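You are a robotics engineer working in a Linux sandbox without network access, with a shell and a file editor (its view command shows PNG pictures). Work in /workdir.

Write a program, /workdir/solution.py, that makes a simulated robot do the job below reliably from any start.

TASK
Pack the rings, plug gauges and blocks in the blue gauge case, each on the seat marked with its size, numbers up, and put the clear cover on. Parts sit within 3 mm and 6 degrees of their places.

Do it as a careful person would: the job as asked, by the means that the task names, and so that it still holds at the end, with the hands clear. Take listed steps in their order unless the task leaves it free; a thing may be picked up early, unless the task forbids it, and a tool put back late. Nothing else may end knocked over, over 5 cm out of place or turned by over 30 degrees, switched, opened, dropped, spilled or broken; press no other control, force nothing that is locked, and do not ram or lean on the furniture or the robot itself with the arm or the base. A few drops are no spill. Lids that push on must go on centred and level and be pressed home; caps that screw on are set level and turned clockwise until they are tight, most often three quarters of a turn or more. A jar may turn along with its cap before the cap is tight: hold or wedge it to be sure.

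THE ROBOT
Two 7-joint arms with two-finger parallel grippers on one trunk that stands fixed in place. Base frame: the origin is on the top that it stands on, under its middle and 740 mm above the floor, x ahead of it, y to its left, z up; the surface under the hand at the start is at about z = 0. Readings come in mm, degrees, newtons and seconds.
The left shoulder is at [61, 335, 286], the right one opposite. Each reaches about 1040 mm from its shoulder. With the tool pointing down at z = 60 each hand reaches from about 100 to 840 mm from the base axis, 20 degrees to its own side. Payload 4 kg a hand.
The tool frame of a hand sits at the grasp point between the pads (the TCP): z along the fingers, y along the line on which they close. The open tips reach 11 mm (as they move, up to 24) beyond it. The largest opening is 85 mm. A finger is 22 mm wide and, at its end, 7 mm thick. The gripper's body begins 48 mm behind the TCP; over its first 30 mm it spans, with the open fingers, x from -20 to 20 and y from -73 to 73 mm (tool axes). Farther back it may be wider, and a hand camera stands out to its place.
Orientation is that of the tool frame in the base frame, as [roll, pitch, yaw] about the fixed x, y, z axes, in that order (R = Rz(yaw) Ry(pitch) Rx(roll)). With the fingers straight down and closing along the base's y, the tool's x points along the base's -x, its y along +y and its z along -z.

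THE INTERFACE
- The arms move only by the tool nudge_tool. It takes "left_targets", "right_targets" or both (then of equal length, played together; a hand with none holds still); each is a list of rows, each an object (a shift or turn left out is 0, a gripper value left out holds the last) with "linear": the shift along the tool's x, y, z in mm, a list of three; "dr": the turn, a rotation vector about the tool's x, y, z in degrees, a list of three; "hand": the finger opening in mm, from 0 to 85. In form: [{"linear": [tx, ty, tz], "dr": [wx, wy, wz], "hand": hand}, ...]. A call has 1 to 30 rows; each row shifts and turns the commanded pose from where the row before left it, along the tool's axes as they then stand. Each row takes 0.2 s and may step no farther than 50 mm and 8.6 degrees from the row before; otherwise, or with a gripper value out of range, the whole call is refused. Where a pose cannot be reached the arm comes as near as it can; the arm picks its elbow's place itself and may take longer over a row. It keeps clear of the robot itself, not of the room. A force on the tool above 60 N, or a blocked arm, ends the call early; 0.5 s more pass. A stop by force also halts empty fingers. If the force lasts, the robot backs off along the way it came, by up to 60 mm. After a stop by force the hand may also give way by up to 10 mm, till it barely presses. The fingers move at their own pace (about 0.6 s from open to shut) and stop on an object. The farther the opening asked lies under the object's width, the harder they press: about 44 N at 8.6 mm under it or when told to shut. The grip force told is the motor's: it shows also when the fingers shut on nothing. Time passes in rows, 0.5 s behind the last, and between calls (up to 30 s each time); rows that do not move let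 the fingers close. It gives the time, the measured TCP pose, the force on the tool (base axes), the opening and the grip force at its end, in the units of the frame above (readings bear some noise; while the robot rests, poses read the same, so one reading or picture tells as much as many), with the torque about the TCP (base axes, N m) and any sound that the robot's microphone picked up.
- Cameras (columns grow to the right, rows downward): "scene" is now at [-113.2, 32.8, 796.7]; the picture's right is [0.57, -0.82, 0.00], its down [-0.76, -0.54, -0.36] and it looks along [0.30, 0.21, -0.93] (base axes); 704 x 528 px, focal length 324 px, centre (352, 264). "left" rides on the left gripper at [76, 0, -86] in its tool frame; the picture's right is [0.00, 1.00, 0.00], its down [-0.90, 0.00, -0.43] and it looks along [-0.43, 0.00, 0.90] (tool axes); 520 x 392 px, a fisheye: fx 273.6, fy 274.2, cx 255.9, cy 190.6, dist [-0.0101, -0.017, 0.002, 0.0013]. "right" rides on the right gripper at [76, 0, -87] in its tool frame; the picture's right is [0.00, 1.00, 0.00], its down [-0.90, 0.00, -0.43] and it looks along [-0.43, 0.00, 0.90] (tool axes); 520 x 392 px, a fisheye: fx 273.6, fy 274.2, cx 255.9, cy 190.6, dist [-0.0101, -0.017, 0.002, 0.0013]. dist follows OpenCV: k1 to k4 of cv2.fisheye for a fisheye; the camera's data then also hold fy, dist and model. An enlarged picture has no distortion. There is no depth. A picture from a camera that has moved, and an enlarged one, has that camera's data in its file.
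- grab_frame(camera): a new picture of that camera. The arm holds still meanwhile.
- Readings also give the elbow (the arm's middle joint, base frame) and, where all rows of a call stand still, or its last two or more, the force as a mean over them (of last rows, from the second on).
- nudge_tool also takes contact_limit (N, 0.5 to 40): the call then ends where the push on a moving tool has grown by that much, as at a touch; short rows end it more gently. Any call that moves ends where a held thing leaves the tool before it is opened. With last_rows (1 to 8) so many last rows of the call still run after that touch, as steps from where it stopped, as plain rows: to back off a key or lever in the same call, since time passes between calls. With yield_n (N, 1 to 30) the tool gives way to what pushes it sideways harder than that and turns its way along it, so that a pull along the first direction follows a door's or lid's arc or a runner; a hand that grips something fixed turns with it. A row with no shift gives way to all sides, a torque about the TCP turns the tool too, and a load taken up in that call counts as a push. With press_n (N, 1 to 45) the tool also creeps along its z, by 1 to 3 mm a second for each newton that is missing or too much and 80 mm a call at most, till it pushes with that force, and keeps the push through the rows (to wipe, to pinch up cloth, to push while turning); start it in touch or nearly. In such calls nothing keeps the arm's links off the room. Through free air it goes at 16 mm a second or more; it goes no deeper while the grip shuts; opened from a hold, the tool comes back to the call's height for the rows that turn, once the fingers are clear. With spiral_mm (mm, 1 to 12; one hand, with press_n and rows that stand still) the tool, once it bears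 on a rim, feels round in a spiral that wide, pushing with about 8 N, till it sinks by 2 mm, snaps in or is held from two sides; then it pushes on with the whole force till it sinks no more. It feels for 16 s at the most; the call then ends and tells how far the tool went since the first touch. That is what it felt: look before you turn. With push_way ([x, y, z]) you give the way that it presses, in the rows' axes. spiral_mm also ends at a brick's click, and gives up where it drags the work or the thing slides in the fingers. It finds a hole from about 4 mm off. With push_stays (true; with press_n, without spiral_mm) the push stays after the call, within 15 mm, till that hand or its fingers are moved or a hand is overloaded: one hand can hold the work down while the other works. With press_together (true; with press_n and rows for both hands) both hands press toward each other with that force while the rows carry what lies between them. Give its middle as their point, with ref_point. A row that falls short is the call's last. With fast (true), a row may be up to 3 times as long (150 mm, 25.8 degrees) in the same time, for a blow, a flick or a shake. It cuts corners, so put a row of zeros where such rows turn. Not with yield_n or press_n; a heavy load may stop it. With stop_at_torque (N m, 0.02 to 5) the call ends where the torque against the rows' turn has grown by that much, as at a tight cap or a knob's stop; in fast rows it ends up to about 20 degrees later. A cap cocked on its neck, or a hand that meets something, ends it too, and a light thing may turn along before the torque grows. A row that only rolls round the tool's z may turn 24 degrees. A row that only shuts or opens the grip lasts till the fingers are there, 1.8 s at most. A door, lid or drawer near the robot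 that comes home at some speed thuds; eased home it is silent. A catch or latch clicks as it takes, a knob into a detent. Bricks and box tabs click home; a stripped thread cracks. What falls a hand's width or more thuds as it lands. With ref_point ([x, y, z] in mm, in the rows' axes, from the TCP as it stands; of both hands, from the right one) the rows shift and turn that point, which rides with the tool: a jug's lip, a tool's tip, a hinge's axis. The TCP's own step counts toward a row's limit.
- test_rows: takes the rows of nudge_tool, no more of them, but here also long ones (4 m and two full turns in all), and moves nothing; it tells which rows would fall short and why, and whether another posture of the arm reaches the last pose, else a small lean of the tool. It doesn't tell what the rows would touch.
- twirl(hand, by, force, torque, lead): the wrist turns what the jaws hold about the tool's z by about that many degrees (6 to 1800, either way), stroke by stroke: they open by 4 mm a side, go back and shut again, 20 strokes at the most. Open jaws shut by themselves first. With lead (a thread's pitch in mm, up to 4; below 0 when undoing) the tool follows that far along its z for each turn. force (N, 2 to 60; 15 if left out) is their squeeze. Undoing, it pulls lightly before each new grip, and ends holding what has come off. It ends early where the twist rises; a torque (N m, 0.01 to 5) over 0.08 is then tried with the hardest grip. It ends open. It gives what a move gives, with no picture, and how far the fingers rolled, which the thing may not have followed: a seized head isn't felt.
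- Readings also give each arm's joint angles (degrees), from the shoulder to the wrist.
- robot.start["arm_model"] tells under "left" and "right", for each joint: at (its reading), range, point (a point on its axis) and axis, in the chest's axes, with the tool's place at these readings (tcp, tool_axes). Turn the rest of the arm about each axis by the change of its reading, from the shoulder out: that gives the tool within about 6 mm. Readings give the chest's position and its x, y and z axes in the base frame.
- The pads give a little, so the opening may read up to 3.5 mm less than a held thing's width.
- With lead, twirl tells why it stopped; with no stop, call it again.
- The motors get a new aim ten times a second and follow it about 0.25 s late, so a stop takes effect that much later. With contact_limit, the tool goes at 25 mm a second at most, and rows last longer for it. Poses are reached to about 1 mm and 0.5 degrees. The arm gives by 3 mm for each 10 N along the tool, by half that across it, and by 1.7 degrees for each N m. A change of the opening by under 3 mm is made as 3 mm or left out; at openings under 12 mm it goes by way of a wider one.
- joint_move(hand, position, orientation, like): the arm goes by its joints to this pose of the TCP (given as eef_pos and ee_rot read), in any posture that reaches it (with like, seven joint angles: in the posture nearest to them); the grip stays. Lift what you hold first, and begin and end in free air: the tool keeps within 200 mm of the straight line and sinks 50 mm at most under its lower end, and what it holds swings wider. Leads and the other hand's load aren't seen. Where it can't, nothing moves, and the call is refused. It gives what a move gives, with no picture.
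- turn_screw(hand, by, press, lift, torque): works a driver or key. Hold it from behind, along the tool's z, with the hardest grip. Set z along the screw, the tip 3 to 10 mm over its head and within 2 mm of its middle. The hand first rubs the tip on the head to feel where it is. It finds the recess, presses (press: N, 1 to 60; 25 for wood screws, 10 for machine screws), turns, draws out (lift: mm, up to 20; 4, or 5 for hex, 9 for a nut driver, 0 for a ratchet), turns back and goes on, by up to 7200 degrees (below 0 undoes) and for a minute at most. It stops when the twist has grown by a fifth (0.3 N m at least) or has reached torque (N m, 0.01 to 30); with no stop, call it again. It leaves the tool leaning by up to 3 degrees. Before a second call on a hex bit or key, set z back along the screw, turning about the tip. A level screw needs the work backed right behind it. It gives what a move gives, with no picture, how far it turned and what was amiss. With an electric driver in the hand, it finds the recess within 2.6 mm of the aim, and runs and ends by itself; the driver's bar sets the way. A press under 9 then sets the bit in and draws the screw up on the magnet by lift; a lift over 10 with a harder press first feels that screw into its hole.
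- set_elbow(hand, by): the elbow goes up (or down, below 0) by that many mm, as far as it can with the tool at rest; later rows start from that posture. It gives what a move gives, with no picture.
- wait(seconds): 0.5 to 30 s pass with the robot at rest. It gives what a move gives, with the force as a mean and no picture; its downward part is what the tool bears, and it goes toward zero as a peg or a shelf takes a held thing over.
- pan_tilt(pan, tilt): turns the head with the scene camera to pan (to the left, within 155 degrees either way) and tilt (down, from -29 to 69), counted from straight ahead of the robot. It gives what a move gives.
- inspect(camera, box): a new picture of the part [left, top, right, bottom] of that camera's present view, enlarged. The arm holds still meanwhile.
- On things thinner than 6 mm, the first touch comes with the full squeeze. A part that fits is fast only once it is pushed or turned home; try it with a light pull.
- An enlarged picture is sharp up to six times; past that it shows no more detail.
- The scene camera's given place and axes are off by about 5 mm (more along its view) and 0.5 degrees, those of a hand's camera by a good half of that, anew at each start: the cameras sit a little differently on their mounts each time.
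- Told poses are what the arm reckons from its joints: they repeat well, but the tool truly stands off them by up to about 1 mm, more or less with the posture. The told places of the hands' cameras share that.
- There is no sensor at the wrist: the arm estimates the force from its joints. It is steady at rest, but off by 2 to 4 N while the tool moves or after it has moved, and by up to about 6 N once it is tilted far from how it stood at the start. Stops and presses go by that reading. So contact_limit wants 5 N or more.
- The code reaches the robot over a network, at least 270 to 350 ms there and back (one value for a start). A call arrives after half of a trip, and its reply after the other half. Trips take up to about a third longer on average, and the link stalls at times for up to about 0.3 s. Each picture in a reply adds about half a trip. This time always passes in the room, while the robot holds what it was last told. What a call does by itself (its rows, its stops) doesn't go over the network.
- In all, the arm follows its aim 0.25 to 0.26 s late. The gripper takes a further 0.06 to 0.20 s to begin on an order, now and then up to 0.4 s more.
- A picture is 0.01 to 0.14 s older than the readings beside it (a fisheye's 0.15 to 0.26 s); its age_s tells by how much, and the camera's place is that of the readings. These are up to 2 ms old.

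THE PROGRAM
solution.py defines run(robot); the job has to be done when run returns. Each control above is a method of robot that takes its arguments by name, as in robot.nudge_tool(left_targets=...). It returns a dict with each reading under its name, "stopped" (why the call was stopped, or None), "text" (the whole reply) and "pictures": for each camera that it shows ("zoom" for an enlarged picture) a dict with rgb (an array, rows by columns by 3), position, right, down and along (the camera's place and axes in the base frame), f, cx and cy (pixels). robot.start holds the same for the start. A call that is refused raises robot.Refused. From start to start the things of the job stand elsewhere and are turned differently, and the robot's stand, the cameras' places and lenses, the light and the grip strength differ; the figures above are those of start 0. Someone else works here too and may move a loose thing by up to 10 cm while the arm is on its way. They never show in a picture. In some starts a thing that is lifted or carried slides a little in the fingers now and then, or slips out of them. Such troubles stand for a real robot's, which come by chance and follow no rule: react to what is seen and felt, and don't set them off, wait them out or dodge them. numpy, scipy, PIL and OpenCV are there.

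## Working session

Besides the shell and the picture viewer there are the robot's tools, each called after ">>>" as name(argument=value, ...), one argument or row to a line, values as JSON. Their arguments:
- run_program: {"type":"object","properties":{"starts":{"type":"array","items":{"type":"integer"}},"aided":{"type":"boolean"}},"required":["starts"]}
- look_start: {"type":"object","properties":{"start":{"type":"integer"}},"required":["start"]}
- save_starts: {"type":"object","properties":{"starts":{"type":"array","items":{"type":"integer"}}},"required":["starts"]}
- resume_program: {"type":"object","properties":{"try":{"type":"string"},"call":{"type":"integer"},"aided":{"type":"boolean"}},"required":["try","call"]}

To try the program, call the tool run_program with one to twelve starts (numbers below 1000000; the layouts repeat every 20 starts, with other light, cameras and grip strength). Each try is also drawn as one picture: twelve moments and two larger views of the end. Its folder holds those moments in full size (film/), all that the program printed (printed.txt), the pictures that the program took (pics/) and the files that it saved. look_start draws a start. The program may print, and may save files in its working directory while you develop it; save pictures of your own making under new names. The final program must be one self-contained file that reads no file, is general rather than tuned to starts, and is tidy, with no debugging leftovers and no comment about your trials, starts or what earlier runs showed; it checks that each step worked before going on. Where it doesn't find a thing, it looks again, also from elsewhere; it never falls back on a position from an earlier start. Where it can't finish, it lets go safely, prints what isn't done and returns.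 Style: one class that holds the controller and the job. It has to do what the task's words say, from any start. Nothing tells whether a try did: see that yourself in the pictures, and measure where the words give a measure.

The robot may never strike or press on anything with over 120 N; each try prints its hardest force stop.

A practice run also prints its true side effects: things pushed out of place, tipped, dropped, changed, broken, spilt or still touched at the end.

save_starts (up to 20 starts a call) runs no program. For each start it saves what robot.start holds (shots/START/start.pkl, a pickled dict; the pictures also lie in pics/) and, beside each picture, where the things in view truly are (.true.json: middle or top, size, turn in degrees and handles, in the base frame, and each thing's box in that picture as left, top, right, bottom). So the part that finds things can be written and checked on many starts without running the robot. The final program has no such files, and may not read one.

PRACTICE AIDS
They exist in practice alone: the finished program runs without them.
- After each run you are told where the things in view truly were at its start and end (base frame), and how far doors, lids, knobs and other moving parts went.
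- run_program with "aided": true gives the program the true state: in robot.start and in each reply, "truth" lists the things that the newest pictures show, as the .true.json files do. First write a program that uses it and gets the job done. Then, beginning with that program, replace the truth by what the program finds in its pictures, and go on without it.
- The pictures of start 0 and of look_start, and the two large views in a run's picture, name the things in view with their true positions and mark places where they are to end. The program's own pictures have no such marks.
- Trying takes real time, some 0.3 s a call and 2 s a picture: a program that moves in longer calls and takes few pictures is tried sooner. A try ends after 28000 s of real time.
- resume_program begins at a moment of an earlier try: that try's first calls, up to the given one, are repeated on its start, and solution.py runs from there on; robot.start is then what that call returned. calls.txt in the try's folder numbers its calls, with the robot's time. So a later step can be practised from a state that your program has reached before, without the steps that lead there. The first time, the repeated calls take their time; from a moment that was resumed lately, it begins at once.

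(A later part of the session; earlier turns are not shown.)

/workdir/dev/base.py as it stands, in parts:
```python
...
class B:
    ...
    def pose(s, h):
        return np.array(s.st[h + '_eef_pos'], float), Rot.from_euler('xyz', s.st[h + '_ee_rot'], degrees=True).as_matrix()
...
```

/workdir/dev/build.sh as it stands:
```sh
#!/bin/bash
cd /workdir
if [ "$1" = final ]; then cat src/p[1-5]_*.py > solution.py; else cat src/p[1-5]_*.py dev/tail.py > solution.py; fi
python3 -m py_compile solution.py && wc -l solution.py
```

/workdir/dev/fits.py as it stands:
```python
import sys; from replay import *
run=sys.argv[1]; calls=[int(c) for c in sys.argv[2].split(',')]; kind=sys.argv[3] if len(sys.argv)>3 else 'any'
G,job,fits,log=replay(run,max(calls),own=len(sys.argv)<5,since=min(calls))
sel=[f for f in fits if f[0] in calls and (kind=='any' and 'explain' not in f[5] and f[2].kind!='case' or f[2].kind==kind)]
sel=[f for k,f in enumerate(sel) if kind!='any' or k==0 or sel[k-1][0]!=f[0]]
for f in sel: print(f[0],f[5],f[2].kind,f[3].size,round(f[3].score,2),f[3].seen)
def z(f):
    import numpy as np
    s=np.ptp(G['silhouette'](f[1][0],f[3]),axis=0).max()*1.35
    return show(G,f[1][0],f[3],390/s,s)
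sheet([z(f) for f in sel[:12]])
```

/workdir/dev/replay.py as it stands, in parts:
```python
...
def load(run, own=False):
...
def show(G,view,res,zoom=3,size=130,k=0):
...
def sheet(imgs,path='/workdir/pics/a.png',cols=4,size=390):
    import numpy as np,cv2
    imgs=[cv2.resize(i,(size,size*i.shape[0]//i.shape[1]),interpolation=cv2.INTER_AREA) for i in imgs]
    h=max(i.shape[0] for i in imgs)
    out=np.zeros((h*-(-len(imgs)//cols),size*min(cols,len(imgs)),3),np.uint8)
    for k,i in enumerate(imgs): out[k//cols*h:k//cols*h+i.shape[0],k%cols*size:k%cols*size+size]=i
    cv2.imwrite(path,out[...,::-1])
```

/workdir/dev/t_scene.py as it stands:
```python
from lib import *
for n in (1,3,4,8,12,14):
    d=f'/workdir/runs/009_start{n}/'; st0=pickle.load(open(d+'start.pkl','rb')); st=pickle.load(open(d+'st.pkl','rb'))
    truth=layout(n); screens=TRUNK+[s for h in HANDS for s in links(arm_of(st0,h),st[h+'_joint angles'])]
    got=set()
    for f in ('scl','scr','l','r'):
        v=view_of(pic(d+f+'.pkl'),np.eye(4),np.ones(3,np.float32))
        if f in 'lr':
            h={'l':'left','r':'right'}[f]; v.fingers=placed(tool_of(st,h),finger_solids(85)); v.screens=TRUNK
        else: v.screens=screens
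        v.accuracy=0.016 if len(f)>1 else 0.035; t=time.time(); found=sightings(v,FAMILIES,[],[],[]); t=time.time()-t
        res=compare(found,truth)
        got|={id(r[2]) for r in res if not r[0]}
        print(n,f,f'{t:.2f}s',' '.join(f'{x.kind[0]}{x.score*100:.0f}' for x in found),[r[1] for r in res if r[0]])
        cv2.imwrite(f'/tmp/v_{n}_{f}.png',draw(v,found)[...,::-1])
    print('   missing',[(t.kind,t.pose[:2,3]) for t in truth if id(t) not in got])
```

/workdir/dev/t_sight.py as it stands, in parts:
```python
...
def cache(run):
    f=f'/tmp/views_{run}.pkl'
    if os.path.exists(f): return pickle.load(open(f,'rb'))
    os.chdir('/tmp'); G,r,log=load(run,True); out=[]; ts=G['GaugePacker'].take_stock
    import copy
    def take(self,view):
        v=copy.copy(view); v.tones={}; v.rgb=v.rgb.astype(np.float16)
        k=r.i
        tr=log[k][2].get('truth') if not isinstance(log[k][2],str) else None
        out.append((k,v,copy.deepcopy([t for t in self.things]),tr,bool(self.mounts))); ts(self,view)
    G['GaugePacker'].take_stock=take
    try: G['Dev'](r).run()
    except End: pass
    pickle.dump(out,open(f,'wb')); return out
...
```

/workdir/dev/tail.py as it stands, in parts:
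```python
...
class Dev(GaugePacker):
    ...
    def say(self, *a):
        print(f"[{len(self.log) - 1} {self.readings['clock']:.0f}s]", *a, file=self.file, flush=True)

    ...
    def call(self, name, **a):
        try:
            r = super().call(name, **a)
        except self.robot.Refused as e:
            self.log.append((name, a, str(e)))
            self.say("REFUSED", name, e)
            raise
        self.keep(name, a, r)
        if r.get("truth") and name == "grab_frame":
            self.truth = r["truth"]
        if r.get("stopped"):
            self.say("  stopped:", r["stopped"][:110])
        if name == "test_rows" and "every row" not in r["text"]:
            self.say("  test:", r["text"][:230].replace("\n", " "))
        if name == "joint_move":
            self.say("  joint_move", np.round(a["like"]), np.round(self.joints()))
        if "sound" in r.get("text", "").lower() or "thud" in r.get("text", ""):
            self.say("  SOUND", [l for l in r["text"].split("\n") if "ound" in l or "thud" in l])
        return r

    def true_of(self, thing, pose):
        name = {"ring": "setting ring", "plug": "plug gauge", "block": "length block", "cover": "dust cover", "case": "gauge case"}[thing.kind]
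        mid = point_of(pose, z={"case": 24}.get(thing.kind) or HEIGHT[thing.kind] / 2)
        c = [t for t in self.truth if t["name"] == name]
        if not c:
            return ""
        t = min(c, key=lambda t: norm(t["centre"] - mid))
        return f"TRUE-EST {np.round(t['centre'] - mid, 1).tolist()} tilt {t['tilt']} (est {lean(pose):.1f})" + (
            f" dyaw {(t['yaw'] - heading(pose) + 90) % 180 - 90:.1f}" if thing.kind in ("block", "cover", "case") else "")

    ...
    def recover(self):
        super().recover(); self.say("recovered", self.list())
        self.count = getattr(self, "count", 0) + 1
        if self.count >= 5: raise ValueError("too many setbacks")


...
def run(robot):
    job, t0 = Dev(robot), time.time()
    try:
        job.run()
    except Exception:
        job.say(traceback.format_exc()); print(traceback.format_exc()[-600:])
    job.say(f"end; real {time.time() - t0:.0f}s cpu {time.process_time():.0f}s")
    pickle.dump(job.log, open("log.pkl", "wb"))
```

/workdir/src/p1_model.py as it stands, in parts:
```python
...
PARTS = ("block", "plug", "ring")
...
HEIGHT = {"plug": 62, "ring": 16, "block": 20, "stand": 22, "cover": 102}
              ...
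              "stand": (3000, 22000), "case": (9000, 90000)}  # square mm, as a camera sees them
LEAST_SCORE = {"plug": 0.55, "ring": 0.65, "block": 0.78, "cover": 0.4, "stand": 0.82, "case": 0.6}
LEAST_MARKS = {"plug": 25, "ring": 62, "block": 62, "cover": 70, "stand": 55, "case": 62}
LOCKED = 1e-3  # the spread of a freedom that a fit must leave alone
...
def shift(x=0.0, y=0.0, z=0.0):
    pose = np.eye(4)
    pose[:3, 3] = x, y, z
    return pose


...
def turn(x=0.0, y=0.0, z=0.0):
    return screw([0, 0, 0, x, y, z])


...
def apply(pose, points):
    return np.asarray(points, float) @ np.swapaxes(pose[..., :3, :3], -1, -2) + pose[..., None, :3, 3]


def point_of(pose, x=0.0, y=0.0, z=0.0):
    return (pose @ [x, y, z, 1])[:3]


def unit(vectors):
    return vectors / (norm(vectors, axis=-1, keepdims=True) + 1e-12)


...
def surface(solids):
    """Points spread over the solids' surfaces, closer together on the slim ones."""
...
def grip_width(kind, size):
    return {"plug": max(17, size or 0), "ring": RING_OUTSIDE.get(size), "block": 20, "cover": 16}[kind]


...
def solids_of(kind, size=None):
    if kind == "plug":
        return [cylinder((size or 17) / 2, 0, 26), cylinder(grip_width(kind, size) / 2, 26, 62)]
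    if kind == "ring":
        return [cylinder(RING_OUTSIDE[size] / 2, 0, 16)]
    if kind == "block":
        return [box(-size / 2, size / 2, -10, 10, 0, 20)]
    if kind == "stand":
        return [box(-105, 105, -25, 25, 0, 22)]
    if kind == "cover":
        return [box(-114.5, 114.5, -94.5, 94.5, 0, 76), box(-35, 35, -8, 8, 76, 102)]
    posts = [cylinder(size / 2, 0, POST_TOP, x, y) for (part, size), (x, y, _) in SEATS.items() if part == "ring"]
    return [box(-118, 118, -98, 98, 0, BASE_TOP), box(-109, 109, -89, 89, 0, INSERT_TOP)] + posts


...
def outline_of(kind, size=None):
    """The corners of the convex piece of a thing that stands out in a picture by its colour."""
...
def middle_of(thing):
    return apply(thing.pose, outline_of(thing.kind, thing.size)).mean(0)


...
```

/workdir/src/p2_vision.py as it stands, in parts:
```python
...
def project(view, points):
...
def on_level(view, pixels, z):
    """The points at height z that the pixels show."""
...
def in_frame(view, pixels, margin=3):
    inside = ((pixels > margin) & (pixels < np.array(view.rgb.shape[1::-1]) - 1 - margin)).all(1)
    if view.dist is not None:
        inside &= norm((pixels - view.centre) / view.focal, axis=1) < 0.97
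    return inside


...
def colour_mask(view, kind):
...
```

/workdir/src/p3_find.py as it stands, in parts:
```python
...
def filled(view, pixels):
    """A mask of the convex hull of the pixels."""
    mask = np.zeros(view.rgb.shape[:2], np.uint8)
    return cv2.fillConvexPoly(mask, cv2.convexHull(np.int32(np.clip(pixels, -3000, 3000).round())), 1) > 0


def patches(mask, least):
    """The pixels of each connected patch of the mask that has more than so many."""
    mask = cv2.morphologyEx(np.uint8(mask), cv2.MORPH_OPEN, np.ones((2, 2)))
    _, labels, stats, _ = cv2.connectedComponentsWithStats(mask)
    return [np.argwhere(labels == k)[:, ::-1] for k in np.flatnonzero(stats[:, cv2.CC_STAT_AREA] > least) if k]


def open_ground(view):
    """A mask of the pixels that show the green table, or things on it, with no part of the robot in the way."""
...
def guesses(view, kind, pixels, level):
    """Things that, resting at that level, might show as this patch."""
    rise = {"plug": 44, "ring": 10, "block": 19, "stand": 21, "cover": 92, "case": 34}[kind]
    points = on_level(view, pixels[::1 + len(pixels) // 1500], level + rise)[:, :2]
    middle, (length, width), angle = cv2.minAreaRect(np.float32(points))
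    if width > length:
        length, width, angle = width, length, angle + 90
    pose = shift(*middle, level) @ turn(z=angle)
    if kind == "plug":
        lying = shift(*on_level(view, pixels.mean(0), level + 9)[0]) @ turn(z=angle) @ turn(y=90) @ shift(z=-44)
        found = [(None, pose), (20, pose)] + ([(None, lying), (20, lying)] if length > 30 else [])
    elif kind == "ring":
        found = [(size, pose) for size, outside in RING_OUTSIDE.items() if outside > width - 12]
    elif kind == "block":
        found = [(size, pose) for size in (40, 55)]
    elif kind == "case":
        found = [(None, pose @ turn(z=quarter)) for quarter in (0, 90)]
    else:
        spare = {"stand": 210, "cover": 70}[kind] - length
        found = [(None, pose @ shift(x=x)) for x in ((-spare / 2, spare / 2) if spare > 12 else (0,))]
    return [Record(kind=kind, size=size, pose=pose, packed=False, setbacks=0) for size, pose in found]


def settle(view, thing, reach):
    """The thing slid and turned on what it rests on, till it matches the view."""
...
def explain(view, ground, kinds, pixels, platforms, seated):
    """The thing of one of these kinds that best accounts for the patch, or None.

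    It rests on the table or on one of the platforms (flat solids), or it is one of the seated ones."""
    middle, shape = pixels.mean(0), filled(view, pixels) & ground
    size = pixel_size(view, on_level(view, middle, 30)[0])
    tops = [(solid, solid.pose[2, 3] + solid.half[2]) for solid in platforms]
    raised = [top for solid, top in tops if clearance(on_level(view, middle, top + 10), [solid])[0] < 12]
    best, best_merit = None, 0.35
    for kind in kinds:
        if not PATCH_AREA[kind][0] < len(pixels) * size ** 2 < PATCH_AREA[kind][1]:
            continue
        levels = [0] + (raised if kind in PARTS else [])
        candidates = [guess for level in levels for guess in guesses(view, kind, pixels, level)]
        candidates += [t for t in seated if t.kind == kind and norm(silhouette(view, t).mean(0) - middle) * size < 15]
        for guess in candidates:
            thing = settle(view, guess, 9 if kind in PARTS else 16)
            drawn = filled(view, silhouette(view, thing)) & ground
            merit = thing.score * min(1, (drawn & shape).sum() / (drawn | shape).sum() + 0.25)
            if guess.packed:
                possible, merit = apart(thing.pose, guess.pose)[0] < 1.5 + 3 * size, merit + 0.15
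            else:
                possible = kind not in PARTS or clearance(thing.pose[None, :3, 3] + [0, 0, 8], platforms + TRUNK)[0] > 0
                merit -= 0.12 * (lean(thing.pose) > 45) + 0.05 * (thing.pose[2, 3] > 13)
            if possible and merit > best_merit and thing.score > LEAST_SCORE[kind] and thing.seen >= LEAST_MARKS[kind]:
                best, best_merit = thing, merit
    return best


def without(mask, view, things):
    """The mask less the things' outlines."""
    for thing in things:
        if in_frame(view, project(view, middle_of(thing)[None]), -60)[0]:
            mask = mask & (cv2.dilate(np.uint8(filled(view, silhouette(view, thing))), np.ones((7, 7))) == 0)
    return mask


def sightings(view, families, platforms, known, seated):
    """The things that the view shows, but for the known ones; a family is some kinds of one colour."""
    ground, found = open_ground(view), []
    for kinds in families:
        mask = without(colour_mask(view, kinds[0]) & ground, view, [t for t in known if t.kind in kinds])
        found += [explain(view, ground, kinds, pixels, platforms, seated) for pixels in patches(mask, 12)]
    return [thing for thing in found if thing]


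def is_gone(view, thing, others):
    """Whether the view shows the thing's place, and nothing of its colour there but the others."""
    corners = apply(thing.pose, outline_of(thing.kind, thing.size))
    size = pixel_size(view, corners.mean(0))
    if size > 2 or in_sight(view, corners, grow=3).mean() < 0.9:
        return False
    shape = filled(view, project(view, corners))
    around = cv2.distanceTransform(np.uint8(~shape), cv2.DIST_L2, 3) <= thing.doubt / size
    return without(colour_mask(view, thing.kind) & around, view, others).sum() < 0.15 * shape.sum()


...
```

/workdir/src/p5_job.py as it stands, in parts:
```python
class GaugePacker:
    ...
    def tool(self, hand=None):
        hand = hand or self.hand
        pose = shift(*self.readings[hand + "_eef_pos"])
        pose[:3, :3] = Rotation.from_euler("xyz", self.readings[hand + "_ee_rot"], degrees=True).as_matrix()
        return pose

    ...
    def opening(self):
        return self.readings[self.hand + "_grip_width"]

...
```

```bash
cd /workdir; python3 - <<'E'
import re
p='src/p3_find.py'; s=open(p).read()
old=s[s.index('    if kind == "plug":\n        lying'):s.index('    elif kind == "ring":\n        found')]
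new='''    if kind == "plug":
        tops = on_level(view, pixels, level + HEIGHT["plug"])[:, :2]
        outward = unit(tops.mean(0) - view.pose[:2, 3])
        brim = tops.mean(0) + outward * ((tops - tops.mean(0)) @ outward).max()
        lying = shift(*on_level(view, pixels.mean(0), level + 9)[0]) @ turn(z=angle) @ turn(y=90) @ shift(z=-44)
        found = [(size, shift(*brim - outward * grip_width(kind, size) / 2, level)) for size in (None, 20)]
        found += [(None, lying), (20, lying)] if length > 30 else []
'''
s=s.replace(old,new)
old=s[s.index('    ground, found = open_ground(view), []'):s.index('def is_gone')]
new='''    ground, found = open_ground(view), []
    for kinds in families:
        mask = without(colour_mask(view, kinds[0]) & ground, view, [t for t in known if t.kind in kinds])
        for pixels in sorted(patches(mask, 12), key=len, reverse=True):
            thing = mask[pixels[:, 1], pixels[:, 0]].mean() > 0.5 and explain(view, ground, kinds, pixels, platforms, seated)
            if thing:
                found.append(thing)
                mask = without(mask, view, [thing])
    return found


'''
s=s.replace(old,new)
old=s[s.index('    """The mask less the things\' outlines."""'):s.index('def sightings')]
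new='''    """The mask less what these things cover."""
    for thing in things:
        if in_frame(view, project(view, middle_of(thing)[None]), -60)[0]:
            whole = thing.kind in PARTS
            points = surface(solids_of(thing.kind, thing.size)) if whole else outline_of(thing.kind, thing.size)
            mask = mask & (cv2.dilate(np.uint8(filled(view, project(view, apply(thing.pose, points)))), np.ones((7, 7))) == 0)
    return mask


'''
s=s.replace(old,new)
open(p,'w').write(s)
p='src/p1_model.py'; s=open(p).read()
s=s.replace('LEAST_MARKS = {"plug": 25,','LEAST_MARKS = {"plug": 58,').replace('"stand": 0.82, "case": 0.6}','"stand": 0.82, "case": 0.75}')
open(p,'w').write(s)
E
cd dev; time python3 t_sight.py 011,012 99 | grep -v Trying; python3 t_scene.py
```

```text
011 21 plug None [ 59. -27.   9.] lean 90 s0.97 n65 px1.9
011 21 plug None [58. -9.  9.] lean 90 s0.85 n62 px1.6
011 410 cover None [350. 529.   0.] lean 0 s0.50 n85 px1.5
011 468 cover None [350. 529.   0.] lean 0 s0.51 n83 px1.5
011 480 cover None [350. 528.   0.] lean 0 s0.51 n83 px1.5
011 514 cover None [350. 528.   0.] lean 0 s0.49 n88 px1.5
011 526 cover None [350. 529.   0.] lean 0 s0.48 n88 px1.5
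011 538 cover None [350. 529.   0.] lean 0 s0.48 n89 px1.5
011 550 cover None [350. 528.   0.] lean 0 s0.48 n89 px1.5
011 562 cover None [350. 529.   0.] lean 0 s0.47 n89 px1.5
011 574 cover None [351. 528.   0.] lean 0 s0.47 n89 px1.5
011 586 cover None [350. 529.   0.] lean 0 s0.48 n88 px1.5
011 598 cover None [350. 529.   0.] lean 0 s0.48 n89 px1.5
1 scl 0.59s c99 s100 b98 b99 r99 c85 r99 r99 p99 p99 p99 ['stand s1.00 o0.00 n81 d[999 999] z0 a0.0 BAD at [ 132. -109.    0.] lean 0']
1 scr 1.35s s100 b99 b99 r99 r99 r99 p96 p98 p97 p99 ['stand s1.00 o0.00 n90 d[999 999] z0 a0.0 BAD at [ 132. -109.    0.] lean 0']
1 l 0.30s c85 []
1 r 0.13s b96 []
   missing []
3 scl 0.90s c98 s100 b96 b98 r94 r100 r98 p99 p96 p99 p99 []
3 scr 0.56s s100 b96 b98 r93 r100 r98 p100 p100 []
3 l 0.27s c81 p99 []
3 r 0.19s b96 []
   missing []
4 scl 0.62s s100 b99 b99 r100 r98 r97 p98 []
4 scr 0.82s c100 s100 b99 r99 c85 r97 r97 p99 []
4 l 0.45s b97 []
4 r 0.58s c82 []
   missing [('plug', array([222.,  -9.])), ('plug', array([80., 21.])), ('plug', array([ 89., -22.]))]
8 scl 0.71s c98 s100 b89 b99 r96 r97 r97 p97 p96 p94 p96 ['block40 s0.89 o0.00 n65 d[6.3 2.3] z0 a-0.7 BAD at [ 202. -170.    0.] lean 0']
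8 scr 0.54s s100 b100 b99 r97 r97 p95 p98 p97 []
8 l 0.25s r90 p91 []
8 r 0.17s  []
   missing [('cover', array([148., 548.]))]
12 scl 1.02s c99 s100 b96 b100 r98 r97 c90 r96 p99 p98 p98 p98 []
12 scr 0.70s s100 b94 b100 r98 r95 p99 p98 p98 []
12 l 0.20s c83 []
12 r 0.14s  []
   missing []
14 scl 0.58s s100 b97 b98 r95 r99 p98 p99 p98 []
14 scr 0.71s c100 s100 b98 b99 r94 r99 r95 p98 p99 []
14 l 0.20s  []
14 r 0.19s  []
   missing [('plug', array([227.,  37.])), ('cover', array([ 186., -545.]))]Traceback (most recent call last):
  File "sol", line 1441, in run
  File "sol", line 1547, in pack
  File "sol", line 1392, in pack
  File "sol", line 1306, in take
RuntimeError: the plug has moved

During handling of the above exception, another exception occurred:

Traceback (most recent call last):
  File "/workdir/dev/t_sight.py", line 23, in <module>
    allv=cache(run); everything=[t for _,_,_,tr,_ in allv for t in truth_things(tr or [])]
  File "/workdir/dev/t_sight.py", line 15, in cache
    try: G['Dev'](r).run()
         ~~~~~~~~~~~~~~~^^
  File "sol", line 1446, in run
  File "sol", line 1556, in recover
ValueError: too many setbacks

real	1m26.445s
user	1m15.384s
sys	0m1.388s
```

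```bash
cd /workdir/dev; sed -i 's/except End: pass/except (End,ValueError): pass/' t_sight.py; time python3 t_sight.py 012 99 | grep -v Trying
```

```text
012 21 plug None [ 59. -10.   9.] lean 90 s0.85 n63 px1.6
012 112 ring 20 [395. 635.   0.] lean 0 s0.68 n67 px2.1
plug 31 [0.88 0.92 0.95 0.96]
ring 32 [0.93 0.94 0.95 0.98]
block 15 [0.89 0.93 0.94 0.99]
cover 1 [0.76 0.76 0.76 0.76]
stand 15 [0.99 1.   1.   1.  ]
case 2 [0.98 0.98 0.98 0.98]
real	0m49.398s
user	0m41.721s
sys	0m0.628s
```

View /workdir/pics/a.png

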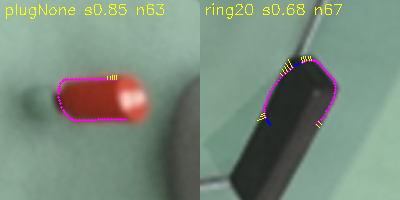

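```bash
cd /workdir; python3 - <<'E'
p='src/p3_find.py'; s=open(p).read()
s=s.replace('''            if possible and merit > best_merit and thing.score > LEAST_SCORE[kind] and thing.seen >= LEAST_MARKS[kind]:
                best, best_merit = thing, merit
    return best
''','''            if possible and merit > best_merit:
                best, best_merit = thing, merit
    return best if best and best.score > LEAST_SCORE[best.kind] and best.seen >= LEAST_MARKS[best.kind] else None
''')
open(p,'w').write(s)
p='src/p1_model.py'; s=open(p).read()
s=s.replace('LEAST_SCORE = {"plug": 0.55, "ring": 0.65, "block": 0.78, "cover": 0.4,','LEAST_SCORE = {"plug": 0.72, "ring": 0.78, "block": 0.78, "cover": 0.4,').replace('"ring": 62, "block": 62, "cover": 70','"ring": 66, "block": 70, "cover": 70')
open(p,'w').write(s)
E
cd dev; time python3 t_sight.py 011 40 | grep -v Trying; python3 - <<'E'
import pickle
log=pickle.load(open('/workdir/runs/011_start2/log.pkl','rb'))
last=None
for i,(n,a,r) in enumerate(log):
    if isinstance(r,str): continue
    for t in r.get('truth') or []:
        if 'cover' in t['name'] and t['centre']!=last: last=t['centre']; print(i,t['centre'],t['yaw'])
E
```

```text
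plug 53 [0.82 0.88 0.89 0.93]
ring 67 [0.85 0.87 0.9  0.95]
block 11 [0.94 0.94 0.98 0.99]
cover 1 [0.75 0.75 0.75 0.75]
stand 21 [0.99 1.   1.   1.  ]
case 2 [0.97 0.98 0.98 0.98]
0 [378.0, 517.0, 51.0] -162.0
real	0m25.962s
user	0m22.635s
sys	0m0.678s
```

View /workdir/pics/a.png

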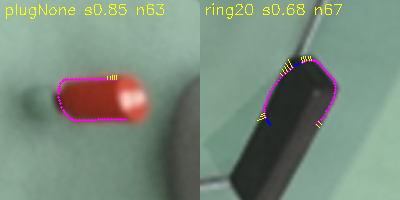

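```bash
cd /workdir/dev; python3 - <<'E'
from t_sight import *
from lib import *
import lib
allv=cache('011'); imgs=[]
for k,v,things,tr,cal in allv:
    if k in (410,468):
        v.rgb=v.rgb.astype(np.float32)
        f=sightings(v,[("ring","cover")],[],[],[])
        tr=Record(kind='cover',size=None,pose=shift(378,517,0)@turn(z=-162)); r=settle(v,tr,5); print(k,[(x.kind,x.score,x.seen,x.pose[:3,3]) for x in f], r.score,r.seen,r.pose[:3,3])
        for x in f[:1]+[r]: imgs.append(show(vars(lib),v,x))
sheet(imgs[:2],cols=2,size=620)
E
```

```text
410 [] 0.7682350163731051 81 [375.53867079 515.56949848   0.        ]
468 [] 0.7651425373924151 81 [375.6788716  515.58185081   0.        ]
```

View /workdir/pics/a.png

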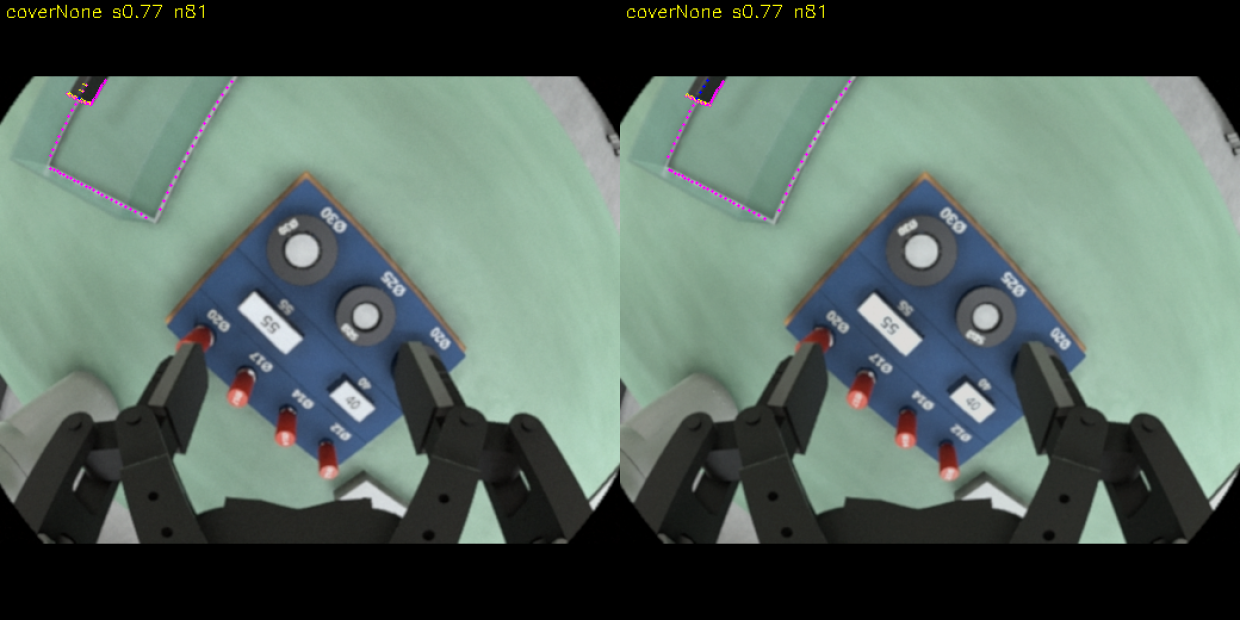

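```bash
cd /workdir; python3 - <<'E'
p='src/p1_model.py'; s=open(p).read()
s=s.replace('"cover": 0.4, "stand"','"cover": 0.55, "stand"').replace('"block": 70, "cover": 70','"block": 70, "cover": 105')
open(p,'w').write(s)
p='dev/tail.py'; s=open(p).read()
s=s.replace('''        if r.get("truth") and name == "grab_frame":
            self.truth = r["truth"]
''','''        if r.get("truth"):
            self.truth = r["truth"]
            if self.load and name == "nudge_tool":
                self.watch()
''')
s=s.replace('''    def true_of(self''','''    def watch(self):
        t = self.nearest(self.load.thing, self.tool() @ self.load.pose)
        if t:
            now = np.r_[apply(inv(self.tool()), [t["centre"]])[0], t["tilt"]]
            old = getattr(self.load, "true", now)
            if norm(now[:3] - old[:3]) > 2.2 or abs(now[3] - old[3]) > 2:
                self.say("  TRUE SLIDE", np.round(now - old, 1), "w", self.opening(), t["centre"], t["tilt"], t["yaw"], "tool", np.round(self.tool()[:3, 3]))
                old = now
            self.load.true = old

    def nearest(self, thing, pose):
        name = {"ring": "setting ring", "plug": "plug gauge", "block": "length block", "cover": "dust cover", "case": "gauge case"}[thing.kind]
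        mid = point_of(pose, z={"case": 24}.get(thing.kind) or HEIGHT[thing.kind] / 2)
        return min((t for t in self.truth if t["name"] == name), key=lambda t: norm(t["centre"] - mid), default=None)

    def true_of(self''')
s=s.replace("self.count >= 5","self.count >= 7").replace('print(traceback.format_exc()[-600:])','print(traceback.format_exc()[-150:])')
open(p,'w').write(s)
E
dev/build.sh
```

```text
1609 solution.py
```

>>> run_program(
  starts=[2,5,7],
  aided=true,
)

```text
start 2: the program ran to its end; ended at 429 s after 342 calls; force stops 0; side effects: none; picture: runs/013_start2/film.png
truly, at the start (base frame, mm): setting ring middle [534.0, -193.0, 8.0], turned -68.0 degrees; setting ring middle [401.0, 9.0, 8.0], turned -88.0 degrees; setting ring middle [313.0, -8.0, 8.0], turned 127.0 degrees; plug gauge middle [488.0, -51.0, 31.0], turned -143.0 degrees; plug gauge middle [127.0, 25.0, 31.0], turned -143.0 degrees; plug gauge middle [358.0, -167.0, 31.0], turned 168.0 degrees; plug gauge middle [305.0, -289.0, 31.0], turned -75.0 degrees; length block middle [147.0, -148.0, 10.0], turned -94.0 degrees; length block middle [129.0, 113.0, 10.0], turned 19.0 degrees; dust cover middle [378.0, 517.0, 51.0], turned -162.0 degrees; gauge case middle [335.0, 200.0, 24.0], turned 90.0 degrees; plug gauge stand middle [230.0, -65.0, 11.0], turned 90.0 degrees
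truly, at the end (base frame, mm): setting ring middle [380.0, 126.0, 44.0], turned -25.0 degrees; setting ring middle [380.0, 195.0, 44.0], turned -74.0 degrees; setting ring middle [380.0, 269.0, 44.0], turned 142.0 degrees; plug gauge middle [267.0, 122.0, 51.0], turned -112.0 degrees; plug gauge middle [267.0, 174.0, 51.0], turned 143.0 degrees; plug gauge middle [267.0, 226.0, 51.0], turned -132.0 degrees; plug gauge middle [267.0, 278.0, 51.0], turned -90.0 degrees; length block middle [319.0, 145.0, 39.0], turned -90.0 degrees; length block middle [320.0, 245.0, 39.0], turned 90.0 degrees; dust cover middle [379.0, 514.0, 51.0], turned -162.0 degrees; gauge case middle [335.0, 200.0, 24.0], turned 90.0 degrees; drill middle [197.0, -833.0, 56.0], turned 90.0 degrees
Trying again: the fingers did not close on the cover.
Trying again: the fingers did not close on the cover.
Trying again: the fingers did not close on the cover.
Trying again: the fingers did not close on the cover.
Trying again: the fingers did not close on the cover.
Trying again: the fingers did not close on the cover.
Trying again: the fingers did not close on the cover.
if self.count >= 7: raise ValueError("too many setbacks")
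                        ^^^^^^^^^^^^^^^^^^^^^^^^^^^^^^^^^^^^^
ValueError: too many setbacks

start 5: the program ran to its end; ended at 455 s after 350 calls; force stops 0; side effects: none; picture: runs/013_start5/film.png
truly, at the start (base frame, mm): setting ring middle [144.0, -122.0, 8.0], turned -140.0 degrees; setting ring middle [314.0, -167.0, 8.0], turned 51.0 degrees; setting ring middle [421.0, -100.0, 8.0], turned 164.0 degrees; plug gauge middle [67.0, -128.0, 31.0], turned -96.0 degrees; plug gauge middle [306.0, -226.0, 31.0], turned -92.0 degrees; plug gauge middle [144.0, -21.0, 31.0], turned -41.0 degrees; plug gauge middle [468.0, -215.0, 31.0], turned 155.0 degrees; length block middle [377.0, -8.0, 10.0], turned -52.0 degrees; length block middle [457.0, 35.0, 10.0], turned -105.0 degrees; dust cover middle [323.0, 518.0, 51.0], turned 75.0 degrees; gauge case middle [335.0, 200.0, 24.0], turned 90.0 degrees; plug gauge stand middle [230.0, -65.0, 11.0], turned 90.0 degrees
truly, at the end (base frame, mm): setting ring middle [380.0, 127.0, 44.0], turned -153.0 degrees; setting ring middle [380.0, 195.0, 44.0], turned 135.0 degrees; setting ring middle [380.0, 269.0, 44.0], turned -169.0 degrees; plug gauge middle [267.0, 122.0, 51.0], turned -86.0 degrees; plug gauge middle [267.0, 174.0, 51.0], turned -62.0 degrees; plug gauge middle [267.0, 226.0, 51.0], turned -12.0 degrees; plug gauge middle [267.0, 278.0, 51.0], turned -129.0 degrees; length block middle [320.0, 145.0, 39.0], turned -90.0 degrees; length block middle [320.0, 245.0, 39.0], turned -90.0 degrees; dust cover middle [323.0, 518.0, 51.0], turned 74.0 degrees; gauge case middle [335.0, 200.0, 24.0], turned 90.0 degrees; drill middle [197.0, -833.0, 56.0], turned 90.0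 degrees
Trying again: the block slipped out of the fingers.
Trying again: the plug slipped out of the fingers.
Trying again: the fingers did not close on the cover.
Trying again: the fingers did not close on the cover.
Trying again: the fingers did not close on the cover.
Trying again: the fingers did not close on the cover.
Trying again: the fingers did not close on the cover.
if self.count >= 7: raise ValueError("too many setbacks")
                        ^^^^^^^^^^^^^^^^^^^^^^^^^^^^^^^^^^^^^
ValueError: too many setbacks

start 7: the program ran to its end; ended at 450 s after 344 calls; force stops 0; side effects: none; picture: runs/013_start7/film.png
truly, at the start (base frame, mm): setting ring middle [475.0, 231.0, 8.0], turned 168.0 degrees; setting ring middle [324.0, 102.0, 8.0], turned -9.0 degrees; setting ring middle [287.0, 15.0, 8.0], turned 12.0 degrees; plug gauge middle [201.0, 54.0, 31.0], turned -104.0 degrees; plug gauge middle [476.0, -8.0, 31.0], turned 173.0 degrees; plug gauge middle [377.0, -1.0, 31.0], turned 37.0 degrees; plug gauge middle [543.0, 41.0, 31.0], turned -86.0 degrees; length block middle [177.0, -19.0, 10.0], turned -164.0 degrees; length block middle [607.0, 189.0, 10.0], turned 134.0 degrees; dust cover middle [311.0, -464.0, 51.0], turned 168.0 degrees; plug gauge stand middle [420.0, 65.0, 11.0], turned -90.0 degrees; gauge case middle [315.0, -200.0, 24.0], turned -90.0 degrees
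truly, at the end (base frame, mm): setting ring middle [272.0, -127.0, 44.0], turned 128.0 degrees; setting ring middle [271.0, -195.0, 44.0], turned -43.0 degrees; setting ring middle [270.0, -270.0, 44.0], turned -4.0 degrees; plug gauge middle [385.0, -124.0, 51.0], turned -89.0 degrees; plug gauge middle [384.0, -177.0, 51.0], turned 112.0 degrees; plug gauge middle [384.0, -229.0, 51.0], turned 51.0 degrees; plug gauge middle [383.0, -281.0, 51.0], turned -117.0 degrees; length block middle [332.0, -147.0, 39.0], turned -91.0 degrees; length block middle [331.0, -246.0, 39.0], turned 89.0 degrees; dust cover middle [311.0, -461.0, 51.0], turned 168.0 degrees; gauge case middle [316.0, -201.0, 24.0], turned -91.0 degrees; drill middle [453.0, 833.0, 56.0], turned -90.0 degrees; end mill middle [453.0, 905.0, 50.0], turned -90.0 degrees
Trying again: the left hand did not get there (out of reach).
Trying again: the ring slipped out of the fingers.
Trying again: the ring has moved.
Trying again: the fingers did not close on the cover.
Trying again: the fingers did not close on the cover.
Trying again: the fingers did not close on the cover.
Trying again: the fingers did not close on the cover.
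if self.count >= 7: raise ValueError("too many setbacks")
                        ^^^^^^^^^^^^^^^^^^^^^^^^^^^^^^^^^^^^^
ValueError: too many setbacks
```

```bash
cd /workdir; for s in 2 5 7; do echo "--- $s"; grep -E "SLIDE|SETBACK|recovered|stopped|survey|search|test:|joint_move|SOUND|REFUSED|end;" runs/013_start$s/dev.txt | cut -c1-200 | head -24; done; grep -A12 "== cover" runs/013_start2/dev.txt | head -14 | cut -c1-200
```

```text
--- 2
[9 11s] survey ca(330,211) st(230,-54) bl55(128,123) bl40(149,-139) ri30(315,4) ri25(403,23) ri20(539,-179) pl20(309,-278) pl(127,35) pl(361,-156) pl(492,-38) co(369,526)
[249 332s] SETBACK the fingers did not close on the cover
[252 335s] recovered ca(335,200) st(230,-66) co(378,516)
[264 347s] SETBACK the fingers did not close on the cover
[267 350s] recovered ca(335,200) st(230,-66) co(379,515)
[279 362s] SETBACK the fingers did not close on the cover
[282 366s] recovered ca(335,200) st(230,-66) co(378,515)
[294 378s] SETBACK the fingers did not close on the cover
[297 381s] recovered ca(335,200) st(230,-66) co(379,515)
[309 393s] SETBACK the fingers did not close on the cover
[312 397s] recovered ca(335,200) st(230,-66) co(379,515)
[324 409s] SETBACK the fingers did not close on the cover
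[327 413s] recovered ca(335,200) st(230,-66) co(379,514)
[339 425s] SETBACK the fingers did not close on the cover
[342 428s] recovered ca(335,200) st(230,-66) co(379,513)
[342 428s] end; real 669s cpu 25s
--- 5
[10 12s] survey ca(320,195) st(218,-70) bl55(442,31) bl40(362,-13) ri30(406,-104) ri20(131,-128) ri25(300,-172) pl(55,-133) pl(132,-26) pl(293,-231) pl20(453,-219) co(326,520)
[47 67s]   test: right hand would fall short: row 1 (row 1: joint 7 at its end (1 is at the shoulder); short by 80.0 mm and 113.0 degrees; another posture of the arm reaches the last pose)
[52 71s]   test: right hand would fall short: row 1 (row 1: joint 7 at its end (1 is at the shoulder); short by 170.0 mm and 101.0 degrees; another posture of the arm reaches the last pose)
[59 82s]   stopped: stopped in row 5 (right hand): the held thing left the tool; the commanded pose is now the measured one
[59 82s] SETBACK the block slipped out of the fingers
[62 86s] recovered ca(336,200) st(230,-64) ri30(421,-99) ri20(144,-121) ri25(314,-167) pl(68,-126) pl(132,-26) pl(306,-226) pl20(453,-219) co(326,520) bl55(470,31)
[64 86s]   test: right hand would fall short: row 1 (row 1: joint 7 at its end (1 is at the shoulder); short by 171.0 mm and 101.0 degrees; another posture of the arm reaches the last pose)
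[69 89s]   test: right hand would fall short: row 1 (row 1: joint 6, 7 at its end (1 is at the shoulder); short by 178.0 mm and 100.0 degrees; another posture of the arm reaches the last pose)
[122 161s]   stopped: stopped in row 5 (right hand): the held thing left the tool; the commanded pose is now the measured one
[122 161s] SETBACK the plug slipped out of the fingers
[125 164s] recovered ca(336,200) st(231,-65) ri30(421,-99) ri20(146,-122) ri25(315,-167) pl(147,-22) pl20(453,-219) co(326,520) pl(322,-222)
[191 251s]   stopped: stopped in row 5 (right hand): the force on the tool changed by as much as was asked; the commanded pose now l
[195 257s]   stopped: stopped in row 8 (right hand): the force on the tool changed by as much as was asked; the commanded pose now l
[239 318s]   TRUE SLIDE [ 0.2 -0.4  0.6  3. ] w 48.4 [380.0, 196.0, 45.0] 3 135.0 tool [378. 199.  62.]
[287 388s] SETBACK the fingers did not close on the cover
[290 391s] recovered ca(336,199) st(230,-65) co(324,518)
[302 403s] SETBACK the fingers did not close on the cover
[305 407s] recovered ca(336,199) st(230,-65) co(324,518)
[317 420s] SETBACK the fingers did not close on the cover
[320 423s] recovered ca(336,199) st(230,-65) co(323,518)
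[332 435s] SETBACK the fingers did not close on the cover
[335 438s] recovered ca(336,199) st(230,-65) co(324,518)
[347 451s] SETBACK the fingers did not close on the cover
[350 454s] recovered ca(336,199) st(230,-65) co(324,518)
--- 7
[9 12s] survey ca(309,-205) st(417,59) bl40(174,-24) bl55(605,183) ri30(284,10) ri25(322,96) ri20(474,225) pl20(541,35) pl(375,-6) pl(198,49) pl(473,-13) co(306,-468)
[41 64s]   stopped: stopped in row 5 (left hand): the force on the tool changed by as much as was asked; the commanded pose now li
[67 98s]   stopped: stopped in row 5 (left hand): the force on the tool changed by as much as was asked; the commanded pose now li
[117 159s]   stopped: stopped in row 7 (left hand): the force on the tool changed by as much as was asked; the commanded pose now li
[121 165s]   stopped: stopped in row 7 (left hand): the force on the tool changed by as much as was asked; the commanded pose now li
[124 187s] SETBACK the left hand did not get there (out of reach)
[127 189s] recovered ca(315,-201) st(420,64) ri30(288,13) ri25(326,98) ri20(477,230) pl20(543,41) pl(476,-9) co(311,-464)
[231 319s]   stopped: stopped in row 5 (left hand): the held thing left the tool; the commanded pose is now the measured one
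[231 319s] SETBACK the ring slipped out of the fingers
[234 322s] recovered ca(315,-201) st(420,65) co(311,-464) ri20(475,214)
[248 332s] SETBACK the ring has moved
[251 336s] recovered ca(315,-201) st(420,65) co(311,-464) ri20(517,180)
[296 399s] SETBACK the fingers did not close on the cover
[299 402s] recovered ca(316,-201) st(421,66) co(311,-462)
[311 414s] SETBACK the fingers did not close on the cover
[314 418s] recovered ca(316,-201) st(421,66) co(311,-462)
[326 430s] SETBACK the fingers did not close on the cover
[329 434s] recovered ca(316,-201) st(421,66) co(311,-461)
[341 446s] SETBACK the fingers did not close on the cover
[344 449s] recovered ca(316,-201) st(421,66) co(311,-461)
[344 449s] end; real 721s cpu 26s
[223 290s] == cover None [369. 526.   0.]
[237 316s] calibrated left [-2.6, 0.6, 5.5] r[-0.1, -0.2, -0.3] case [335.2, 200.0, 0.0] r[0.0, 0.0, 90.2] [12, 14, 17, 20]
[244 322s] lined up cover None left tilt 0 cost 0.1 direct True [378.1 515.7   0. ] TRUE-EST [-0.1, 1.3, 0.0] tilt 0 (est 0.0) dyaw 0.3 [-20.  11.  16. 104.  -3.  65.  18.]
[246 326s]   fit take cover s0.76 n163 labels 0 moved [-0.1, -0.5, 0.8] r[0.0, -0.0, 0.1]
[249 332s] SETBACK the fingers did not close on the cover
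[252 335s] recovered ca(335,200) st(230,-66) co(378,516)
[252 335s] == cover None [378. 516.   0.]
[259 338s] lined up cover None left tilt 0 cost 0.1 direct True [378.3 515.4   0. ] TRUE-EST [-0.3, 0.6, 0.0] tilt 0 (est 0.0) dyaw 0.3 [-18.  12.  14. 104.  -3.  65.  16.]
[261 342s]   fit take cover s0.75 n163 labels 0 moved [0.1, -0.3, 0.9] r[0.0, -0.0, 0.0]
[264 347s] SETBACK the fingers did not close on the cover
[267 350s] recovered ca(335,200) st(230,-66) co(379,515)
[267 350s] == cover None [379. 515.   0.]
[274 353s] lined up cover None left tilt 0 cost 0.1 direct True [378.6 514.9   0. ] TRUE-EST [0.4, 1.1, 0.0] tilt 0 (est 0.0) dyaw 0.3 [-19.  12.  14. 104.  -3.  65.  16.]
[276 357s]   fit take cover s0.76 n164 labels 0 moved [0.1, -0.6, 0.8] r[0.0, -0.0, 0.0]
```

```bash
cd /workdir; cat > dev/calls.py <<'E'
import pickle,sys,glob,numpy as np
log=pickle.load(open(glob.glob(f'/workdir/runs/{sys.argv[1]}*')[0]+'/log.pkl','rb')); word=sys.argv[4] if len(sys.argv)>4 else None
for i in range(int(sys.argv[2]),min(len(log),int(sys.argv[3])+1)):
    n,a,r=log[i]
    if isinstance(r,str) or 'clock' not in r: print(i,n,r if isinstance(r,str) else ''); continue
    h='left' if 'left_targets' in a or a.get('hand')=='left' else 'right'; rows=a.get(h+'_targets') or []
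    print(i,n[:5],h[0],len(rows),{k:v for k,v in a.items() if 'targets' not in k and k not in('position','orientation','like','push_way')} or '',[x for x in set(x.get('hand') for x in rows) if x is not None] or '',r['clock'],r[h+'_eef_pos'],r[h+'_ee_rot'],'w',r[h+'_grip_width'],'F',r[h+'_wrist_force'],(r['stopped'] or '')[8:40],*[(t['centre'],t['tilt'],t['yaw']) for t in r.get('truth') or [] if word and word in t['name'] and np.hypot(*(np.array(t['centre'])-r[h+'_eef_pos'])[:2])<110])
E
python3 dev/calls.py 013_start2 245 250 cover; python3 dev/calls.py 013_start5 56 60 block;  python3 dev/calls.py 013_start5 119 123 plug; python3 dev/calls.py 013_start7 114 125 plug;  python3 dev/calls.py 013_start7 229 252 ring; cd dev; python3 fits.py 013_start2 239,246,261 cover | tail -3
```

```text
245 nudge l 6  [34.0] 325.9 [378.4, 515.6, 148.2] [180.0, 0.0, 17.6] w 34.4 F [1.2, 0.0, 1.4]  ([378.0, 517.0, 51.0], 0, -162.0)
246 grab_frame 
247 nudge l 2   327.6 [379.0, 516.1, 140.5] [180.0, 0.0, 17.6] w 34.4 F [0.0, -0.8, 0.7]  ([378.0, 517.0, 51.0], 0, -162.0)
248 nudge l 8 {'contact_limit': 9}  330.1 [378.8, 516.3, 103.3] [180.0, 0.0, 17.6] w 34.4 F [0.7, -0.8, -0.4]  ([378.0, 517.0, 51.0], 0, -162.0)
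249 nudge l 1  [0.0] 331.5 [378.7, 516.3, 103.3] [180.0, 0.0, 17.6] w 18.0 F [0.9, -1.4, 0.7]  ([378.0, 516.0, 51.0], 0, -162.0)
250 nudge l 1  [26.0] 332.9 [378.9, 516.3, 103.2] [180.0, 0.0, 17.6] w 26.5 F [0.5, -0.8, 0.3]  ([378.0, 516.0, 51.0], 0, -162.0)
56 nudge r 8 {'contact_limit': 9}  78.9 [457.0, 35.0, 33.6] [-179.7, 0.0, -104.8] w 38.4 F [1.4, -2.0, 0.3]  ([457.0, 35.0, 10.0], 0, -105.0)
57 nudge r 1  [0.0] 80.4 [457.1, 35.1, 34.1] [-179.7, 0.0, -104.8] w 20.0 F [1.4, -1.9, 0.6]  ([457.0, 35.0, 10.0], 0, -105.0)
58 grab_frame 
59 nudge r 5   82.5 [457.4, 35.6, 103.7] [-179.6, 0.2, -104.8] w 0.0 F [-0.7, -1.8, -2.5] in row 5 (right hand): the held  ([469.0, 31.0, 10.0], 0, -108.0)
60 nudge r 1  [30.0] 84.0 [457.4, 35.2, 104.0] [-179.7, 0.1, -104.8] w 30.0 F [-0.1, -1.0, -2.5]  ([469.0, 31.0, 10.0], 0, -108.0)
119 nudge r 8 {'contact_limit': 9}  157.8 [310.5, -224.7, 58.6] [-180.0, 15.1, 15.1] w 35.6 F [2.1, -1.1, -0.5]  ([306.0, -226.0, 31.0], 0, -92.0)
120 nudge r 1  [0.0] 159.1 [310.6, -224.7, 58.8] [-180.0, 15.0, 15.1] w 16.8 F [2.3, -0.9, -0.2]  ([306.0, -226.0, 31.0], 0, -92.0)
121 grab_frame 
122 nudge r 5   161.3 [325.6, -220.9, 127.6] [-180.0, 15.0, 15.1] w 0.0 F [-1.0, -0.8, -1.6] in row 5 (right hand): the held  ([320.0, -224.0, 34.0], 3, -92.0)
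123 nudge r 1  [30.0] 162.8 [325.6, -220.9, 127.6] [-180.0, 15.1, 15.1] w 30.0 F [-1.0, -0.9, -1.6]  ([321.0, -222.0, 31.0], 0, -92.0)
114 nudge l 15   154.8 [383.2, -227.1, 157.1] [179.8, 0.3, 14.4] w 16.7 F [-2.7, 0.8, -1.3]  ([383.0, -122.0, 51.0], 0, -89.0) ([382.0, -227.0, 132.0], 0, 51.0)
115 grab_frame 
116 nudge l 4   157.0 [383.7, -227.2, 99.1] [179.8, 0.2, 14.4] w 16.7 F [-1.0, 0.9, -1.1]  ([383.0, -122.0, 51.0], 0, -89.0) ([382.0, -228.0, 74.0], 0, 51.0)
117 nudge l 8 {'contact_limit': 10}  159.1 [384.5, -226.4, 89.7] [179.9, 0.2, 14.4] w 16.7 F [-1.9, 2.0, 0.5] in row 7 (left hand): the force  ([383.0, -122.0, 51.0], 0, -89.0) ([383.0, -227.0, 65.0], 0, 51.0)
118 nudge l 4   160.7 [383.0, -227.2, 157.6] [179.7, -0.1, 14.9] w 16.7 F [-1.3, 0.4, -0.2]  ([383.0, -122.0, 51.0], 0, -89.0) ([382.0, -228.0, 133.0], 0, 51.0)
119 grab_frame 
120 nudge l 4   162.9 [383.8, -226.6, 99.3] [179.7, 0.0, 14.9] w 16.7 F [-1.5, 0.3, -1.1]  ([383.0, -122.0, 51.0], 0, -89.0) ([382.0, -227.0, 74.0], 0, 51.0)
121 nudge l 8 {'contact_limit': 10}  165.1 [384.3, -226.2, 89.1] [179.8, 0.0, 14.9] w 16.7 F [-0.7, 1.2, -0.1] in row 7 (left hand): the force  ([383.0, -122.0, 51.0], 0, -89.0) ([383.0, -226.0, 64.0], 0, 51.0)
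122 nudge l 3 {'press_n': 10, 'spiral_mm': 4}  183.3 [383.8, -227.4, 75.0] [178.6, -1.0, 15.6] w 16.7 F [3.5, -1.7, 6.8]  ([385.0, -124.0, 51.0], 0, -89.0) ([383.0, -228.0, 51.0], 2, 52.0)
123 nudge l 1  [27.0] 185.0 [383.8, -227.6, 74.9] [178.6, -1.0, 15.6] w 26.7 F [-1.3, 1.3, -0.7]  ([385.0, -124.0, 51.0], 0, -89.0) ([384.0, -229.0, 51.0], 0, 52.0)
124 nudge l 5   186.8 [380.5, -224.7, 147.2] [179.7, -0.4, 14.7] w 26.7 F [-0.4, 0.6, -1.9]  ([385.0, -124.0, 51.0], 0, -89.0) ([384.0, -229.0, 51.0], 0, 51.0)
125 nudge l 1  [34.7] 188.0 [380.8, -224.7, 147.4] [179.7, -0.4, 14.7] w 34.7 F [-0.3, 0.5, -1.9]  ([385.0, -124.0, 51.0], 0, -89.0) ([384.0, -229.0, 51.0], 0, 51.0)
229 nudge l 1  [0.0] 316.7 [476.6, 230.4, 24.1] [179.8, -0.1, -18.0] w 45.0 F [-1.3, 1.5, -0.7]  ([475.0, 231.0, 8.0], 0, 168.0)
230 grab_frame 
231 nudge l 5   318.8 [476.6, 230.5, 94.7] [179.8, -0.3, -18.0] w 0.3 F [-0.5, 2.5, 0.4] in row 5 (left hand): the held t ([475.0, 214.0, 8.0], 0, 169.0)
232 nudge l 1  [30.0] 320.2 [476.4, 230.5, 94.6] [179.8, -0.2, -18.0] w 30.1 F [-0.5, 2.5, 0.4]  ([475.0, 214.0, 8.0], 0, 169.0)
233 nudge l 5   322.0 [475.9, 230.8, 190.5] [179.8, -0.2, -18.0] w 30.1 F [-0.5, -0.2, -0.2]  ([475.0, 214.0, 8.0], 0, 169.0)
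234 grab_frame 
235 test_rows 
236 test_rows 
237 test_rows 
238 nudge l 3  [63.0] 325.4 [474.8, 213.8, 173.0] [-179.8, -0.1, -9.4] w 62.9 F [1.2, 0.7, 0.9]  ([475.0, 214.0, 8.0], 0, 169.0)
239 grab_frame 
240 test_rows 
241 test_rows 
242 test_rows 
243 nudge l 3  [63.0] 328.9 [474.9, 213.9, 173.1] [-179.8, -0.1, 1.4] w 62.9 F [0.4, 2.7, 0.4]  ([475.0, 214.0, 8.0], 0, 169.0)
244 grab_frame 
245 test_rows 
246 test_rows 
247 nudge l 6  [63.0] 332.2 [475.3, 213.2, 68.5] [-179.8, -0.1, 1.3] w 62.9 F [-1.6, -0.5, 0.2]  ([517.0, 180.0, 8.0], 0, 169.0)
248 grab_frame 
249 nudge l 1  [70.9] 334.0 [475.4, 213.2, 68.7] [-179.8, -0.1, 1.3] w 70.7 F [-1.7, -0.5, 0.2]  ([517.0, 180.0, 8.0], 0, 169.0)
250 nudge l 6   336.0 [475.2, 213.9, 190.2] [-179.8, -0.1, 1.3] w 70.7 F [-1.2, 0.1, -1.1]  ([517.0, 180.0, 8.0], 0, 169.0)
251 grab_frame 
252 test_rows 
end
246 settle<take cover None 0.76 163
261 settle<take cover None 0.75 163
```

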